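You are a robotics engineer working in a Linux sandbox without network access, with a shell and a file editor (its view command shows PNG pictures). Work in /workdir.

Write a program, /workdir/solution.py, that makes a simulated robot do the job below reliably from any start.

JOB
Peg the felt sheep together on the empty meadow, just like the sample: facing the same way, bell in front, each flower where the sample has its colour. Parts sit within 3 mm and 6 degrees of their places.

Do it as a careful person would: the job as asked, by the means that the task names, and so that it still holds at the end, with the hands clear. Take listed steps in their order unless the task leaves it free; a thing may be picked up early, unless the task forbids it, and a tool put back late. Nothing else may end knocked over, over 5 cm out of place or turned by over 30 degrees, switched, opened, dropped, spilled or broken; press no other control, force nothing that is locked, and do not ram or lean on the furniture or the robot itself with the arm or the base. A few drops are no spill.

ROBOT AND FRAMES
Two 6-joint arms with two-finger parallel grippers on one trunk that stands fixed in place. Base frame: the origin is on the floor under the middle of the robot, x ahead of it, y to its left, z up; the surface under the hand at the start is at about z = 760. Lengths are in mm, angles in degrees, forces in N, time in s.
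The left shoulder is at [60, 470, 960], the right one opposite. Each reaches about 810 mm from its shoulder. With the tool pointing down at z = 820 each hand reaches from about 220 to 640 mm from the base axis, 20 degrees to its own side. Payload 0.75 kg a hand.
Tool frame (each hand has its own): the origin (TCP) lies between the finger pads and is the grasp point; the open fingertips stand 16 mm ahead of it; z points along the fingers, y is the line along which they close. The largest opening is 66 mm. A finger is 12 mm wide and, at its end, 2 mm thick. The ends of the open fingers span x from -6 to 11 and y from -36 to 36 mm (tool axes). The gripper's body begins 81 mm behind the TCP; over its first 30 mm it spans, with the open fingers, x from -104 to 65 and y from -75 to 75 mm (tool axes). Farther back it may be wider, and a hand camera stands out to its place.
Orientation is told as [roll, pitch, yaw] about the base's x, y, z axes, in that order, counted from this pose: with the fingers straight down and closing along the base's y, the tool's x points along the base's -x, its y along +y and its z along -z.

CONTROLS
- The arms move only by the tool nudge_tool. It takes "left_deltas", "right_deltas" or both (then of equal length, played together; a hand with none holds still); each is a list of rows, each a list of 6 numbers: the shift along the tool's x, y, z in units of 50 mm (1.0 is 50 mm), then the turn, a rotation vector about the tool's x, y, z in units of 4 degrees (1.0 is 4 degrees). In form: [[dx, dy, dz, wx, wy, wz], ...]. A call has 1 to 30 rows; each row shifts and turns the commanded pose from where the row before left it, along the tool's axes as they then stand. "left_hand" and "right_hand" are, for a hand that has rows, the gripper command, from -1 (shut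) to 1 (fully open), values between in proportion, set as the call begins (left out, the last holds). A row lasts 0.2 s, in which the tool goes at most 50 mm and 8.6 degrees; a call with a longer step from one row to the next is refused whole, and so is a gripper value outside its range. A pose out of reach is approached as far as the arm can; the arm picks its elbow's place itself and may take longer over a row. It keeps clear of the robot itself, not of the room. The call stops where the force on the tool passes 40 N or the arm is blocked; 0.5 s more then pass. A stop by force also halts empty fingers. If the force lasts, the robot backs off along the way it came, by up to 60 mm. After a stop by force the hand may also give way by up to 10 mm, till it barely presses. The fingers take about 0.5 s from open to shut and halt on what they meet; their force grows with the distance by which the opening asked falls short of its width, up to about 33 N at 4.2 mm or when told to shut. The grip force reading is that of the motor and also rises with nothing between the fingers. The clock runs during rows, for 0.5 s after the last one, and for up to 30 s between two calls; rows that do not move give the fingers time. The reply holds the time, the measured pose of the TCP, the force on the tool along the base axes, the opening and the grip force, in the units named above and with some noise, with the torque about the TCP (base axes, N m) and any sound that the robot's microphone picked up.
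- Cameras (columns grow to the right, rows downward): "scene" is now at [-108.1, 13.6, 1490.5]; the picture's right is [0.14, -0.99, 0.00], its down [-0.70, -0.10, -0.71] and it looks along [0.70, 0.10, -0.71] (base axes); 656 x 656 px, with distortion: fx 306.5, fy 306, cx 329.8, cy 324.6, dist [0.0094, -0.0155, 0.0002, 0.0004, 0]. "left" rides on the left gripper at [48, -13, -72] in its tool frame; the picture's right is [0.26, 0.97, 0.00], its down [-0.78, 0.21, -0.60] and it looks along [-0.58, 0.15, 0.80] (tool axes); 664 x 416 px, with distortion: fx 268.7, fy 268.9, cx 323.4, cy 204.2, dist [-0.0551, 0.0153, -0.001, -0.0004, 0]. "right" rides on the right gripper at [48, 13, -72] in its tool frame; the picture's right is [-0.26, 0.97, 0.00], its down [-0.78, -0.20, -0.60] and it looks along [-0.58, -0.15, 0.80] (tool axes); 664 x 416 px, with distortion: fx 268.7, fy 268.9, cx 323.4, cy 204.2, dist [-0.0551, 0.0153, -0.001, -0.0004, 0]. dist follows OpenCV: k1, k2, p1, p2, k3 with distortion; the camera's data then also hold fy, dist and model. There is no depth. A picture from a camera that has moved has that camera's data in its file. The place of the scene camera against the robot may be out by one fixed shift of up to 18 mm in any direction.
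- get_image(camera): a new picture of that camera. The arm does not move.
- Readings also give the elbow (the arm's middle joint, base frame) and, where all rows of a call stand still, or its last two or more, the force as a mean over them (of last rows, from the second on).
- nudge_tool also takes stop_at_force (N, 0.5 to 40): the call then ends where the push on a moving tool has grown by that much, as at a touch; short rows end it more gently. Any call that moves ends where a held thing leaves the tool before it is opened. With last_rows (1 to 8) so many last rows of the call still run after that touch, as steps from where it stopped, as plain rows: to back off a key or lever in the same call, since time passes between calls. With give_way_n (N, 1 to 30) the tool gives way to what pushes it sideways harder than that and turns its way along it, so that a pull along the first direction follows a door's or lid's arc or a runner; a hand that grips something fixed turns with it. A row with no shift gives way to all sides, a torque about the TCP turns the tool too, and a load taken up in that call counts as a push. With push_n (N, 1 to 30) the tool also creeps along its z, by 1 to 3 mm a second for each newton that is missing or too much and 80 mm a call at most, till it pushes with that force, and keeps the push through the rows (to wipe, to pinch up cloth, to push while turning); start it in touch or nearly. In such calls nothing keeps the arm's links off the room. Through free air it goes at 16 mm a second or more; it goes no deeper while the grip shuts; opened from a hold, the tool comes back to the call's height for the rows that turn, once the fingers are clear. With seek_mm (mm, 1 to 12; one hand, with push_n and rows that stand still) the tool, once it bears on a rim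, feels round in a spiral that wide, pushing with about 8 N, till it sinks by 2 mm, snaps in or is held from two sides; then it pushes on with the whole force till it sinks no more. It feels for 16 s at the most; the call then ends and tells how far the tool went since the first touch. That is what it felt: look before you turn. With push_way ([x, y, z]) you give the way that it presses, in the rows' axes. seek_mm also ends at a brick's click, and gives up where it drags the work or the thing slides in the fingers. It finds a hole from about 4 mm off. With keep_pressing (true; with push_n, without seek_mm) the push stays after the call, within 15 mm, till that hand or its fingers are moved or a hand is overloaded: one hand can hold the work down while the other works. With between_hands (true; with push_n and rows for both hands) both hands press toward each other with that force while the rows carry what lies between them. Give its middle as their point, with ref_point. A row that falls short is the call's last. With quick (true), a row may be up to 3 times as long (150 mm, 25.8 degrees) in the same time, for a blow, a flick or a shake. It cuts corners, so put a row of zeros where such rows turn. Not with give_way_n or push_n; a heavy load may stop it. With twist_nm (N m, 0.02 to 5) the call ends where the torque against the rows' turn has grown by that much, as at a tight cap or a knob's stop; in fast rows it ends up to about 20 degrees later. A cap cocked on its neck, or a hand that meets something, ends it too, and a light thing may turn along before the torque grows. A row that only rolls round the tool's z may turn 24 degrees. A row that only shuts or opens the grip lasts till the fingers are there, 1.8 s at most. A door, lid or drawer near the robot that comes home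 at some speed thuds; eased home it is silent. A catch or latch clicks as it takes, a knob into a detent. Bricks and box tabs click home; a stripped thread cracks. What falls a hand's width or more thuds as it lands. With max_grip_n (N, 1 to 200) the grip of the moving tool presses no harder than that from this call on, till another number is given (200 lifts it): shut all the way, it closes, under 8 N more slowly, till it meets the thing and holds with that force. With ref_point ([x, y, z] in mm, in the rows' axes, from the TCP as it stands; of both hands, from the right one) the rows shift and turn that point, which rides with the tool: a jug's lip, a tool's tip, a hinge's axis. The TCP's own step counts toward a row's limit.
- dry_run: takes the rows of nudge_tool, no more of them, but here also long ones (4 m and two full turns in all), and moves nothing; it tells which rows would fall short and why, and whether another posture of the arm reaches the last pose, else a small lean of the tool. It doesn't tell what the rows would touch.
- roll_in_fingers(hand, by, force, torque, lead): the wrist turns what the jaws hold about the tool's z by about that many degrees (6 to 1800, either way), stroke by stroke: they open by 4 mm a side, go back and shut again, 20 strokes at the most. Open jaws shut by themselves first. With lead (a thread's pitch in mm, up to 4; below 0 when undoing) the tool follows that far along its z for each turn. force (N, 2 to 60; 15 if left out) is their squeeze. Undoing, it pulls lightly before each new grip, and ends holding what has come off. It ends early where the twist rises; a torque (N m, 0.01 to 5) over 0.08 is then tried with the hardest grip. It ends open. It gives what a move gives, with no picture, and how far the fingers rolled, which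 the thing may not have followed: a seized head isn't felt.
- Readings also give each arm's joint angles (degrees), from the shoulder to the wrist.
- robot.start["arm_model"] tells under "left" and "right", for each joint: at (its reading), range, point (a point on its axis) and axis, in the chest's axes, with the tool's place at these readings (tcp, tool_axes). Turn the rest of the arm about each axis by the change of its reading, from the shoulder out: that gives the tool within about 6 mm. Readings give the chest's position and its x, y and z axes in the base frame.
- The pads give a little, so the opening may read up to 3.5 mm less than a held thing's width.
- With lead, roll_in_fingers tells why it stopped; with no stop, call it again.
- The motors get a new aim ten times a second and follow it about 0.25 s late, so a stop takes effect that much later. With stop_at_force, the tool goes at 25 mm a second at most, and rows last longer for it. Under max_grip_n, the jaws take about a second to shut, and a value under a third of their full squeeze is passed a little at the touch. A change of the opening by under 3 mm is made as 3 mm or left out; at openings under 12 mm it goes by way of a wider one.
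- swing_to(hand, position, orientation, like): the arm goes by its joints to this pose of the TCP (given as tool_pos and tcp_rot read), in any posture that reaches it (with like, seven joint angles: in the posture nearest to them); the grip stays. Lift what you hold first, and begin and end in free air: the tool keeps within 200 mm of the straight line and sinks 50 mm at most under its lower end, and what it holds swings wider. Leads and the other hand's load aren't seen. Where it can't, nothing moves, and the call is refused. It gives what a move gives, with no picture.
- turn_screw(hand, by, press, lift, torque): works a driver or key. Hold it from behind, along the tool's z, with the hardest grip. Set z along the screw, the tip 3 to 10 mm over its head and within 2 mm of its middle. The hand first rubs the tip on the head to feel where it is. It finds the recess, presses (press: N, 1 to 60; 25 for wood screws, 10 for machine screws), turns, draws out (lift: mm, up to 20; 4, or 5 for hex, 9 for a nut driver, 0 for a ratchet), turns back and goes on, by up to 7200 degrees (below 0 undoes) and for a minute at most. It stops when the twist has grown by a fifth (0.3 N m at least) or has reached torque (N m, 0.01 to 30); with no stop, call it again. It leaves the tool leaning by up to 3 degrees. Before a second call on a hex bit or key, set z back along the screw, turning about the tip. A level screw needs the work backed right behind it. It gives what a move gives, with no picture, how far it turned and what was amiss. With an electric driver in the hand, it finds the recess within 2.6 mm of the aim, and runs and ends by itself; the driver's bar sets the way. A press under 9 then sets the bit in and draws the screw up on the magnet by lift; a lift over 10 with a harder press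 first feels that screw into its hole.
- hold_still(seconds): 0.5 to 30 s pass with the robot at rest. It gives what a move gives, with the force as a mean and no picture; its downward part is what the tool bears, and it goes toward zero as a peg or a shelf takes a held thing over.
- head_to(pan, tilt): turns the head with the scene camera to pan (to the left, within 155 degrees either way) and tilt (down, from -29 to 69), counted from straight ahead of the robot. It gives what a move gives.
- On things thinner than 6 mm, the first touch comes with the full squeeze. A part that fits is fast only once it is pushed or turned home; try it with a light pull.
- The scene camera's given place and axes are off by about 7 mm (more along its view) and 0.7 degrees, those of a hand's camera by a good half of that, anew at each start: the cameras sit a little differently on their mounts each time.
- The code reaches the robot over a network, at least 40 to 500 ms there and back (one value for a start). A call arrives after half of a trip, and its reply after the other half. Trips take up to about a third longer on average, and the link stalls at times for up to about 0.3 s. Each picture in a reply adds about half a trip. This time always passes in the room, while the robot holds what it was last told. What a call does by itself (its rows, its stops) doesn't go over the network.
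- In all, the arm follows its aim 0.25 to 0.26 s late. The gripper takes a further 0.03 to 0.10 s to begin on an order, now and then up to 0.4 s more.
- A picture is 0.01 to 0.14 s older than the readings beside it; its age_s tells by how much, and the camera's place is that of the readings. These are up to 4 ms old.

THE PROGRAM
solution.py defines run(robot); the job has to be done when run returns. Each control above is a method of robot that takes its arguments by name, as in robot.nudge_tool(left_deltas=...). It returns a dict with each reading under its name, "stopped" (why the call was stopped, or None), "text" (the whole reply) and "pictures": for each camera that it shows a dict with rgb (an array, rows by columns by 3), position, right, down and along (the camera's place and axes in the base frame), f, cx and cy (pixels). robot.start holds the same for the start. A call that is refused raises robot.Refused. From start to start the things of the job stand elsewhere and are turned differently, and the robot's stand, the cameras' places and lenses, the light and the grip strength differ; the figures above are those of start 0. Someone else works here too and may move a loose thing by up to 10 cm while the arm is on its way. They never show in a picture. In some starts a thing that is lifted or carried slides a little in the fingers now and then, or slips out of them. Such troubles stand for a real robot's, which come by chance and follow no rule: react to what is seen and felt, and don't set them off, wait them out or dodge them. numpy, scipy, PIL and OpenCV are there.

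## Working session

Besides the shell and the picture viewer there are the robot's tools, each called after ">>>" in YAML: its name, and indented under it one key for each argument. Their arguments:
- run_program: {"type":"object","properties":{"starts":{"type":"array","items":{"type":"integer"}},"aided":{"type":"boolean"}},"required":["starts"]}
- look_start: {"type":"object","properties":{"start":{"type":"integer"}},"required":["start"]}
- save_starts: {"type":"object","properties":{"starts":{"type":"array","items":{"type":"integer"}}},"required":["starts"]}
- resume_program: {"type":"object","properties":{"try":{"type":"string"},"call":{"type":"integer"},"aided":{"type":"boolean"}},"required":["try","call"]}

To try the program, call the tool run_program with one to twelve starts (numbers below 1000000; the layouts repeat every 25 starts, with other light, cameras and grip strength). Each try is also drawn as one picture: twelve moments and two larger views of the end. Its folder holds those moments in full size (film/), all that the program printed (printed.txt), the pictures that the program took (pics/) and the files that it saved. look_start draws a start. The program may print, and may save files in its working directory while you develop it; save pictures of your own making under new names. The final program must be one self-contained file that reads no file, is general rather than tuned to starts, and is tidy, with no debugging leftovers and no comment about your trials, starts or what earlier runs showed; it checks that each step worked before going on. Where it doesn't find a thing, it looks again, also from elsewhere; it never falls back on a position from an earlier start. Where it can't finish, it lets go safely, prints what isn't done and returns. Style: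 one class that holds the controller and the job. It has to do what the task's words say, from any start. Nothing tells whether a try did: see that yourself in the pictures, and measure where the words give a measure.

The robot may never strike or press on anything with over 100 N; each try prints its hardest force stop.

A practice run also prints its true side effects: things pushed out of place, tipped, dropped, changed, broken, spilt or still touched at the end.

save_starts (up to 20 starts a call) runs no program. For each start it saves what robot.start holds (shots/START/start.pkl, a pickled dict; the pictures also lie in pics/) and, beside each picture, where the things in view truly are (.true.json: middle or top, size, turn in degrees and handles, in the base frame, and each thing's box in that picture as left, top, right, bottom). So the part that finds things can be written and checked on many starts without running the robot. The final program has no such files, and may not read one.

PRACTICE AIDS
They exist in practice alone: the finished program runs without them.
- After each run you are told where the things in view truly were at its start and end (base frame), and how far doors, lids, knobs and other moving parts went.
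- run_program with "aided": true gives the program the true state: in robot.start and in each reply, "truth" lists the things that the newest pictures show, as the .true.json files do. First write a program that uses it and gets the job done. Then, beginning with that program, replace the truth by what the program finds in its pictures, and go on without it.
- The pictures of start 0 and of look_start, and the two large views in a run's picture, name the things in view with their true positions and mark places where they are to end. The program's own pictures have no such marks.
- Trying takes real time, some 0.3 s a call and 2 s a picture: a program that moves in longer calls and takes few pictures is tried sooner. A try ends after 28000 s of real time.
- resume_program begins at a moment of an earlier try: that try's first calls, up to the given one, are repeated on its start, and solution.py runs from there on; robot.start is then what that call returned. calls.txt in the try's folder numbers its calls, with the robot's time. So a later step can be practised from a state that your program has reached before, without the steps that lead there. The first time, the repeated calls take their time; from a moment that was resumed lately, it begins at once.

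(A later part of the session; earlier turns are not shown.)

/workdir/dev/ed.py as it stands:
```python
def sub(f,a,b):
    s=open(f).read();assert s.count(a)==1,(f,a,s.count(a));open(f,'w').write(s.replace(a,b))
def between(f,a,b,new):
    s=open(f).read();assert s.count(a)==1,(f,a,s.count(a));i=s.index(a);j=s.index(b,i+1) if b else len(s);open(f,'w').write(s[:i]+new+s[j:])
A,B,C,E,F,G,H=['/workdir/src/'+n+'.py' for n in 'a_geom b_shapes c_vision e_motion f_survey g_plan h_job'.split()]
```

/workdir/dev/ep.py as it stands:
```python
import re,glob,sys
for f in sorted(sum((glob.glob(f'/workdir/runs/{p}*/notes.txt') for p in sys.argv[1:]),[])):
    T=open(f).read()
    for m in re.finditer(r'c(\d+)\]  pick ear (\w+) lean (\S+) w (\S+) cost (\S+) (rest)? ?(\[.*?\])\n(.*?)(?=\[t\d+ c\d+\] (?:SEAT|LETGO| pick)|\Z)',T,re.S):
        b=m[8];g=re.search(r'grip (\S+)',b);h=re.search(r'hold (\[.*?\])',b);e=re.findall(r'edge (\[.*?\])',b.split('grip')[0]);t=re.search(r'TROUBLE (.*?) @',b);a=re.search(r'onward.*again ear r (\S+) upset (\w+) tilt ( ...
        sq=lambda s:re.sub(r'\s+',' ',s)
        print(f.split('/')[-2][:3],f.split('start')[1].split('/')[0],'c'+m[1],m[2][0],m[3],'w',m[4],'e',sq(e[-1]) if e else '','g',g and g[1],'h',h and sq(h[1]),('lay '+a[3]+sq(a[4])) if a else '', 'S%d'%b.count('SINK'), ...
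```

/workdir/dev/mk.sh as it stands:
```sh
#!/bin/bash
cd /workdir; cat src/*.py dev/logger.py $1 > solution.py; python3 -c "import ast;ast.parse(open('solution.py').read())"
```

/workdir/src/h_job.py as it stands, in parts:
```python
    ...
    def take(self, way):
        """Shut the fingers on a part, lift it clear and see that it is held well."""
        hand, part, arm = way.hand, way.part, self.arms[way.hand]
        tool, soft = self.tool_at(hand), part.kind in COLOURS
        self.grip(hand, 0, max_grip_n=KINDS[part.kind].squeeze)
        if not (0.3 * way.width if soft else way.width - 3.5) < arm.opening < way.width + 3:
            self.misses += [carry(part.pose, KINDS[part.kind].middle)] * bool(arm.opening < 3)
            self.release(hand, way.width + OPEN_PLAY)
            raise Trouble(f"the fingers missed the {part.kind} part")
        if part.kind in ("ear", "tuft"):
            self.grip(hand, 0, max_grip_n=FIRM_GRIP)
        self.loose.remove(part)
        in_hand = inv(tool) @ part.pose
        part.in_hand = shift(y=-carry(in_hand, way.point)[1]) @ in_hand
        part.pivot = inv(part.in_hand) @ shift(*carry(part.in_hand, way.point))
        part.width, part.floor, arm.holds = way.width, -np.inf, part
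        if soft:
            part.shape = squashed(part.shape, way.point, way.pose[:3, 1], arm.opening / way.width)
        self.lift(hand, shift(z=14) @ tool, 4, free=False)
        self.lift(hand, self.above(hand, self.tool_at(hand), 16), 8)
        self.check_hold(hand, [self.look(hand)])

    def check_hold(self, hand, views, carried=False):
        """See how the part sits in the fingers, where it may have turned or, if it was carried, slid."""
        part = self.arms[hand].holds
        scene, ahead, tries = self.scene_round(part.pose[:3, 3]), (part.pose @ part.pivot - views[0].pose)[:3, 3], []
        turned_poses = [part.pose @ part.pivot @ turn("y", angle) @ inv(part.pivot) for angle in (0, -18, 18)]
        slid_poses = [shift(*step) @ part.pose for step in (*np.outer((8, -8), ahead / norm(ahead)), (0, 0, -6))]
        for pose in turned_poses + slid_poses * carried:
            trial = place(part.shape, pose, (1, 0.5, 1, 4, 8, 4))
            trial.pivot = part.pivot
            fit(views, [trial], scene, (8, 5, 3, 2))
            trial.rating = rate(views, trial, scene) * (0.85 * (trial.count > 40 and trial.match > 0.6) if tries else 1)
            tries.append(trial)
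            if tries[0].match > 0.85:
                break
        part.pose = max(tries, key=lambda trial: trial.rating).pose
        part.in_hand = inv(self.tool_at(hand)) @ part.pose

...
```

```bash
cd /workdir && sed -i 's/turned_poses + slid_poses \* carried:/turned_poses + slid_poses * bool(carried):/' src/h_job.py && grep -c "slipped" runs/02[4-7]_*/notes.txt | grep -v ":0"; cat dev/dry.py | head -70
```

```text
runs/027_start37/notes.txt:2
import sys,pickle,json,os,numpy as np
DD=f'/tmp/dry/{int(sys.argv[1]):02d}_{sys.argv[2]}';os.makedirs(DD,exist_ok=True);os.chdir(DD)
exec(compile(open('/workdir/solution.py').read(),'/workdir/solution.py','exec'))
def kind_of(n): return n.split()[0] if 'flower' in n else 'meadow' if 'meadow' in n else n.split()[-1]
class Dry:
    Refused=RuntimeError
    def __init__(s,n):
        s.start=pickle.load(open(f'/workdir/shots/{n}/start.pkl','rb')); s.start['truth']=json.load(open(f'/workdir/shots/{n}/pics/000_scene.true.json'))['things']
        s.r=dict(s.start,stopped=None,text=''); s.p={h:read_pose(s.start,h) for h in HANDS}; s.n=0;s.k=0;s.rows=0;s.width=20
        s.arm={h:arm_geometry(s.start,h) for h in HANDS};s.q={h:inverse(s.arm[h],s.p[h]) for h in HANDS}
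    def nudge_tool(s,**kw):
        s.n+=1;s.r['t']+=.5
        for h in HANDS:
            for row in kw.get(h+'_deltas',[]):
                d=np.array(row)*[50,50,50,4,4,4]; assert norm(d[:3])<=50 and norm(d[3:])<=8.6; s.p[h]=s.p[h]@twist(d);s.rows+=1;s.r['t']+=.2
                c=inverse(s.arm[h],s.p[h])-JOINT_SAG;assert np.isfinite(c).all();s.q[h]=np.clip(s.q[h],c-JOINT_FRICTION,c+JOINT_FRICTION)
            P=forward(s.arm[h],s.q[h])[2];s.r[h+'_joint angles']=np.insert(s.q[h],2,0)
            if h+'_hand' in kw: s.r[h+'_gripper_width']=33*(1+kw[h+'_hand']) or s.width
            s.r[h+'_tool_pos']=P[:3,3]; s.r[h+'_tcp_rot']=Rotation.from_matrix((P@turn('y',180))[:3,:3]).as_euler('xyz',degrees=True)
        return dict(s.r)
    def head_to(s,**k): return dict(s.r)
    def get_image(s,camera): s.k+=1; p=dict(s.start['pictures'][camera]);p['rgb']=p['rgb']*0+128; return {'pictures':{camera:p}}
d=Dry(int(sys.argv[1]))
def begin(b):
    for h in HANDS: b.park(h)
    for t in d.start['truth']:
        kind=kind_of(t['name']);P=shift(t['centre'][0],t['centre'][1],760 if kind=='ear' else t['foot_top_z'][0])@turn('z',t['yaw'])
        if kind=='ear': P=P@turn('z',-6.6)@shift(0,-15.5,0.6)@turn('x',-28.4)@turn('y',-12.6);P=shift(z=760-lowest(EAR,P))@P
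        if kind=='meadow': b.ground.part=place(MEADOW,P);continue
        th=place(SHAPES[kind],P,floor=776 if kind in RACKED else -np.inf);th.kind=kind;th.upset=False;b.loose.append(th)
    b.find_rack();b.stages=sheep_seats(b.ground,COLOURS,int(sys.argv[2]));b.seats=sum(b.stages,[]);b.table=[t.pose[:2,3] for t in b.things]
SheepBuilder.begin=begin;SheepBuilder.take_stock=lambda b,v:None
LIKELY=-1
_fit=fit
def fit(views,things,others=(),searches=(2,),rig=None,focus=None):
    _fit(views,things,others,searches[-1:],rig,focus)
    for t in things: t.match=1
def rp(b,views,kind,poses,*a,**k): t=place(SHAPES[kind],poses[0]);t.kind=kind;t.rating=t.match=1;t.upset=bool(t.pose[2,2]<.7);return t
SheepBuilder.recognise_part=rp
hook('put_down',before=lambda b,h,r:setattr(b,'lastrest',r.rest))
hook('pick',before=lambda b,w:setattr(d,'width',w.width))
def search(view,thing,poses,reach,scene=()): return [Record(pose=p,score=0) for p in poses]
def rate(*a): return .5
Logged.save=lambda s:None
keep=snap=lambda *a:None
SheepBuilder.overview=lambda *a:[]
_tr=SheepBuilder.travel
def travel(b,hand,pose):
    try: return _tr(b,hand,pose)
    except Trouble:
        r=b.robot;b.robot=None;b.__dict__.pop('lastview',None);open('/tmp/travel.pkl','wb').write(dumps((b,hand,pose)));b.robot=r;raise
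SheepBuilder.travel=travel
run(d); _print('calls',d.n,'rows',d.rows,'pics',d.k)
import resource;_print('rss MB',resource.getrusage(resource.RUSAGE_SELF).ru_maxrss/1024)
```

```bash
cd /workdir && grep -B6 "TROUBLE.*slipped" runs/027_start37/notes.txt | cut -c1-170; python3 - <<'EOF'
exec(open('dev/ed.py').read())
sub(H,'''        if part.kind in ("ear", "tuft"):
''','''        if part.kind in ("ear", "tuft") and way.width < 20:
''')
EOF
bash dev/mk.sh dev/trace.py; (timeout 500 python3 dev/dry.py 3 0 > /tmp/d3.txt 2>&1 &) ; timeout 500 python3 dev/dry.py 12 0; sleep 20; cat /tmp/d3.txt; grep -h "TROUBLE\|Traceback\|END\|finished\|not done" /tmp/dry/03_0/notes.txt /tmp/dry/12_0/notes.txt | cut -c1-150
```

```text
   edge [ 0.9 -0.1  2.7] dz -5.0 F [0.1, -0.3, -0.5]
   edge [ 0.4 -0.1  2.1] dz 0.0 F [-2.7, 1.9, 1.5]
[t1705 c660]   grip 30.2 7.3 F [1.6, 0.4, 0.6] q [  30.   62.   54.  -33.   29. -131.]
  hold [-1.9  0.1 -0.1  0.1 10.  -4.3] 30.2
  onward 11.3 (array([ 450., -117.,  763.,  -13.,  -32.,   91.]), False)
   STOPPED 667 stopped in row 11 (left hand): the held thing left the tool; the commanded pose is now the measured one
TROUBLE the ear part slipped out of the fingers @ advance put_down lay travel follow drive
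calls 467 rows 5134 pics 250
rss MB 388.04296875
calls 419 rows 4578 pics 230
rss MB 375.2109375
Traceback (most recent call last):
Traceback (most recent call last):
Traceback (most recent call last):
Traceback (most recent call last):
TROUBLE the arms cannot go on @ <module>
the sheep is finished
END 1125.100000000096 141.1499490737915
Traceback (most recent call last):
Traceback (most recent call last):
Traceback (most recent call last):
Traceback (most recent call last):
TROUBLE the arms cannot go on @ <module>
the sheep is finished
END 1260.3000000001216 231.38628935813904
```

```bash
cd /workdir && grep -A16 -m1 "Traceback" /tmp/dry/03_0/notes.txt | tail -8 | cut -c1-150;  grep -A30 -m1 "Traceback" /tmp/dry/03_0/notes.txt | grep Error; python3 dev/ep.py 026 027 030 | cut -c1-200 | tail -70
```

```text
    fit(views, things, [], searches, loose_rig(views, middle, (1.5, 1.5, 1.5, 0.2, 0.2, 0.2)))
                                     ~~~~~~~~~^^^^^^^^^^^^^^^^^^^^^^^^^^^^^^^^^^^^^^^^^^^^^^^
  File "/workdir/solution.py", line 907, in loose_rig
    return Record(doubt=np.tile(doubt, len(views) - 1), poses=lambda state: begin[:1] + [
                        ~~~~~~~^^^^^^^^^^^^^^^^^^^^^^^
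    c = c.reshape(-1, n).repeat(nrep, 0)
ValueError: negative dimensions are not allowed
ValueError: negative dimensions are not allowed
026 15 c33 r 65/41 w 16.3 e [0.7 0.3 0.1] g 15.0 h [-1. 0.3 -0.2 -7.7 0.9 -3.9]  S0  
026 19 c574 l 20/15 w 15.6 e [-0.2 0.7 1.9] g 15.0 h [-1. -0. 0.4 -1. -3.9 1.3] lay 30[ 0.5 0.5 -0.4 0.9 -0.3 0.6] S0  
026 19 c594 l 50/24 w 15.6 e [ 0. -0.2 0.5] g 15.0 h [ 0.7 0.1 1.4 -2.1 2.9 -1.7]  S1  
026 19 c631 l 38/21 w 31.3 e [ 0.8 -0.1 2.3] g 31.0 h [-0.6 -0.2 -0.2 -2. -3.2 -4.6] lay 32[ 2.2 -3.2 0.3 2.9 -0.2 -4.9] S0  
026 19 c651 l 0/32 w 15.6 e [ 0.7 -1. 0.3] g 15.0 h [-0.6 -0.1 0. -0.4 0. -1. ]  S0 place of the ear part is n 
026 2 c590 r 30/9 w 15.6 e [-0.4 0.4 1.9] g 14.8 h [ 0.7 0.2 -0.1 -0.1 0.6 0.6] lay 31[ 1. 1.5 -0.1 13.4 19.1 -0.1] S0  
026 2 c609 l 60/30 w 16.3 e [-0.2 0.2 -1.5] g 15.2 h [-0.4 -0.3 -0. 5.3 0.7 2.1]  S0 left arm cannot reach 
026 5 c581 l 17/40 w 15.6 e [1.2 0.1 0.4] g 14.1 h [-1.6 -0.1 1.1 -3.3 -2.1 -0.3]  S2  
026 5 c638 l 40/16 w 15.6 e [-0.2 0.4 0.3] g 15.0 h [ 0.2 -0.2 0.3 -0.3 1.1 0. ]  S1  
026 6 c659 l 55/27 w 15.6 e [-0.3 -0.5 0.4] g 14.9 h [ 0. -0. -0. 0. -0. 0.]  S2  
026 6 c717 l 60/28 w 16.3 e [ 0.2 -0.7 0.8] g 14.9 h [ 0. -0. 0. 0. -0. 0.] lay 29[ 3.8 -5.7 -0.3 2.9 7.6 7. ] S0  
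026 6 c743 l 5/24 w 15.6 e [0.2 0.1 0.9] g 14.9 h [-0. 0. 0. 0. -0. 0.]  S2  
026 6 c791 l 45/47 w 15.6 e [ 0.6 -1.5 1.2] g 14.6 h [ 0. -0. 0. -0. -0. 0.]  S1 left arm cannot reach 
027 27 c527 r 30/14 w 15.6 e [-0.7 0.3 -0. ] g 14.8 h [-0.3 0.1 -0.6 0.5 -1. 0.5] lay 32[ 1.3 2. 0.5 1.4 -1.1 1. ] S0  
027 27 c551 l 60/31 w 15.6 e [ 0.4 -0.3 0.6] g 14.8 h [ 0.3 -0.1 0.7 -2.3 1. -1. ]  S1  
027 27 c587 r 35/17 w 15.6 e [-0.1 -0.1 0.5] g 14.8 h [ 0.4 0.2 0.2 -0.4 -0.3 -0.2]  S1  
027 27 c627 l 50/53 w 15.6 e [ 0.7 -0.6 2.1] g 15.0 h [-0.7 -0.2 0. 2.8 5.3 -0.5]  S1  
027 30 c521 l 20/49 w 15.6 e [ 0.7 -0.4 1.4] g 14.8 h [-0.3 0.1 0.2 0.2 4. 0.6]  S1 ear part sits badly in the 
027 30 c588 r 10/40 w 15.6 e [ 1.5 -0.2 0.8] g 14.8 h [-1.4 0.2 0.3 0.3 -0.2 0.3]  S1 ear part sits badly in the 
027 30 c656 r 15/47 w 15.6 e [1. 1.1 2.3] g 14.8 h [-3.8 -1. 6. 3.1 -6.7 -0.3]  S1  
027 30 c689 l 35/12 w 15.6 e [ 0.6 -0.9 1.5] g 14.8 h [-1.1 -0.2 0.6 -0.6 -1.9 0.3]  S1  
027 31 c590 l 60/32 w 15.6 e [0.2 0.1 0.6] g 15.2 h [ 0.4 -0.1 0.5 -0.5 1.5 1.9]  S1  
027 31 c630 l 60/30 w 16.3 e [-0.1 -1. -0.9] g 14.8 h [-1.3 -0.3 -0.1 -6.9 0.4 0.4] lay 47[ 1.7 2.3 4.9 -12.2 -15.9 -0.3] S0  
027 31 c653 r 40/28 w 15.6 e [-1.6 1.9 3.7] g 13.3 h [-1.8 0.2 0.6 -0.9 1.9 3. ]  S1  
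027 31 c697 l 50/53 w 15.6 e [ 0.5 -0.4 2.4] g 14.8 h [-0. -0. -0.4 -2.7 2.5 1. ]  S2  
027 34 c558 l 55/26 w 15.6 e [ 1. -0.4 2.4] g 14.9 h [-0.1 0. 0.4 0.9 -0.6 -1. ]  S1 left arm was stopped: out  
027 34 c641 l 50/24 w 15.6 e [ 0.3 -0.8 1.2] g 14.9 h [-0.4 -0. 1.1 -2. 3.3 -2.3]  S1  
027 36 c585 l 60/35 w 15.6 e [ 0.3 -1. 2.1] g 15.0 h [ 1.1 -0. 0.8 0.7 1.4 -0.5] lay 27[-1.5 -0.3 5. -1.3 -3.8 -1.9] S0  
027 36 c609 r 60/36 w 15.6 e [0.7 0. 0.4] g 15.0 h [-0.4 0.1 0.3 0.6 3.2 0.9]  S1  
027 36 c647 r 51/33 w 31.3 e [1. 0.6 2.3] g 31.5 h [-4.2 0.3 7.2 -1.8 0.6 -3.9] lay 32[-6.4 1.3 0.1 0.5 1.9 -3.5] S0  
027 36 c670 r 30/13 w 15.6 e [ 0.6 -0.1 0.7] g 15.0 h [-0.3 0.3 -0.6 -0.4 -2.1 0.7] lay 29[ 0.2 -0.2 -0.2 3.2 -7.2 -0.9] S0  
027 36 c690 l 15/22 w 15.6 e [ 0.2 -1.1 3.5] g 14.7 h [-1.1 -0.2 1.3 -3.9 -3.2 2.3]  S1  
027 37 c564 r 22/10 w 15.6 e [-1. -0.1 -2.2] g 14.5 h [ 0. 0.3 0.2 -1.6 -0.5 -0.5] lay 31[ 1.5 0.3 0.2 -0.4 -0.1 0.5] S0  
027 37 c586 r 41/10 w 16.6 e [1.2 0.4 1. ] g 16.2 h [ 0. -0.2 0.5 -6.1 5.6 10.6] lay 32[ 5.9 -1.5 0.7 -2.4 1.6 25.6] S0  
027 37 c605 r 31/3 w 15.6 e [ 0.2 -0.5 0.2] g 7.8 h None  S0 fingers missed the ear par 
027 37 c650 l 56/43 w 31.3 e [ 0.4 -0.1 2.1] g 30.2 h [-1.9 0.1 -0.1 0.1 10. -4.3]  S0 ear part slipped out of th 
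027 37 c696 r 50/21 w 29.0 e [0.1 0.8 2.2] g 28.7 h [ 0.2 0.3 0.9 -2.3 4.7 1.2] lay 28[-1. -3. -0.9 4.1 -3.4 1.3] S0  
027 40 c36 r 65/42 w 16.3 e [-0.3 0.8 0.8] g 15.5 h [-0.4 0.2 0.1 -1.5 0.3 -0.7]  S0  
027 40 c569 r 35/13 w 15.6 e [-1.1 0.7 1.8] g 14.9 h [ 0.1 0. 0.1 0.2 -0.3 0.4]  S2  
027 40 c618 r 15/47 w 16.3 e [ 0.3 -0.5 2.2] g 14.6 h [ -6.5 -0.7 5.7 0.9 -7.8 -10.5]  S3  
027 43 c583 l 35/32 w 15.6 e  g None h None  S0 ear part is not where it s 
027 43 c612 l 50/21 w 15.6 e [-0.4 0.4 0.2] g 9.6 h None  S0 fingers missed the ear par 
027 43 c650 l 65/7 w 29.0 e [ 1.1 -1.1 0.7] g 28.9 h [-0.2 -0.1 -0.5 -0.6 -1.9 1.9]  S1  
027 44 c573 l 20/15 w 15.6 e [ 1.1 -0.2 1.9] g 14.7 h [-0.5 -0.1 0.4 -1.2 -3.5 1.7] lay 30[ 0.6 -0.2 -0.2 0.6 -0.1 0.5] S0  
027 44 c596 l 50/24 w 15.6 e [-0.7 1. -0.3] g 15.0 h [-0.1 -0.2 1.1 -1.3 0.1 -2. ]  S1 ear part sits badly in the 
027 44 c722 l 50/18 w 16.3 e [ 1.1 -0.3 1.1] g 15.4 h [-0.7 -0.3 0.5 2.6 0.6 1.2]  S1  
027 44 c764 l 40/19 w 31.3 e [ 1.5 -0.4 2.1] g 31.0 h [-0. -0.2 0.5 1.8 -0.9 -0.9] lay 32[ 0.9 -0.2 0.4 2.2 -0.5 -0.2] S0  
027 44 c785 l 0/32 w 15.6 e [0.6 0.2 1.1] g 15.0 h [-0.7 0. 0.6 0. 2.3 0.2]  S1  
027 44 c822 l 40/45 w 15.6 e [ 0.1 -0.3 0.9] g 15.0 h [-3.7 0.6 7.1 -2.1 -3.2 0.9]  S1  
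027 45 c537 r 10/22 w 15.6 e [0.6 0.6 0.2] g 15.0 h [-0.4 0.5 0.6 1.1 0.4 0.4] lay 31[ 2.7 1.4 0.3 13.3 -17.8 -2. ] S0  
027 45 c559 r 25/12 w 15.6 e [0.2 0. 1.1] g 15.0 h [-0.1 0.2 1.2 3.7 2.2 1. ] lay 53[ 0.2 0.1 4. 17.8 -24.8 -1.7] S0  
027 45 c579 l 75/47 w 15.6 e [0.9 0. 2.4] g 15.0 h [ 0. -0.1 0.9 -0.8 -1.3 -2.2] lay 176[ 10. -1.7 16.6 128. -98.6 -40.1] S0  
027 45 c602 r 46/7 w 31.3 e [ 0.1 0.3 -0.1] g 30.9 h [-1.3 -0.1 -1.7 -8.6 1. 0.8] lay 29[ 1.4 2.7 -0.3 -3.4 2. 0.6] S0  
027 45 c625 r 14/40 w 15.6 e [2. 0.7 2.8] g 14.6 h [-0. -0.1 1.5 0.2 -3.7 8.6]  S3  
027 46 c544 l 20/14 w 15.6 e [-0.8 0.7 -1.2] g 15.0 h [-0.1 -0.3 1. -0.6 0.5 -0.4]  S1  
027 46 c579 r 30/28 w 29.0 e [0.7 1.8 3.9] g 28.7 h [-0.2 0.3 -1.4 -2.8 1. -2.8]  S1  
027 46 c620 l 45/15 w 16.3 e [ 0.1 -0.5 -1.1] g 14.8 h [ 0. -0.4 -0.1 -9.2 2. -1.9] lay 33[ 1.4 0.7 1. 19.3 12.9 -0.1] S0  
027 46 c642 l 15/22 w 15.6 e [-0.4 0.7 -0.7] g 10.9 h None  S0 fingers missed the ear par 
027 48 c721 l 54/29 w 31.3 e [ 0. -1.1 2.9] g 31.0 h [-0.3 0.1 0.5 -0.6 -8.9 0.2] lay 33[ 1.3 -1. 0.7 0.7 1.6 -0.5] S0  
027 48 c745 l 50/23 w 15.6 e [ 1.8 0. -0.1] g 14.9 h [-0.4 0. 1. -3.1 4. -2.3]  S1  
027 48 c779 l 51/37 w 31.3 e [ 0.2 -0.1 2.7] g 27.6 h None  S0 fingers missed the ear par 
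027 48 c890 l 51/39 w 31.3 e [ 0.6 -1.1 2.5] g 31.3 h [ 2.3 -0.2 0.9 1.3 -0.7 -4. ] lay 30[-1.4 -0.6 -0.1 -4.7 -0.7 2.4] S0  
027 48 c916 l 0/30 w 15.6 e [ 0.9 -1.5 0.9] g 15.2 h [-1.8 -0. -0.7 -2.7 1.7 6.4]  S1  
027 48 c953 l 35/37 w 15.6 e [ 1.3 -0.9 2. ] g 14.9 h [-0.5 -0.1 -0.2 -5.3 7.5 -4. ]  S1  
030 34 c63 l 47/49 w 31.3 e [ 1.2 -0.5 4.7] g 31.2 h [-1.3 -0.4 0.9 -0.7 8.6 3.5]  S0 ear part slipped out of th 
030 34 c113 l 45/30 w 16.3 e [-1.2 -5.7 4.5] g 8.9 h None  S0 fingers missed the ear par 
030 34 c148 l 35/19 w 16.3 e [0.1 1.6 1. ] g 15.4 h [-0.9 -0. 0.3 -1.3 -1.5 0.3]  S0  
```

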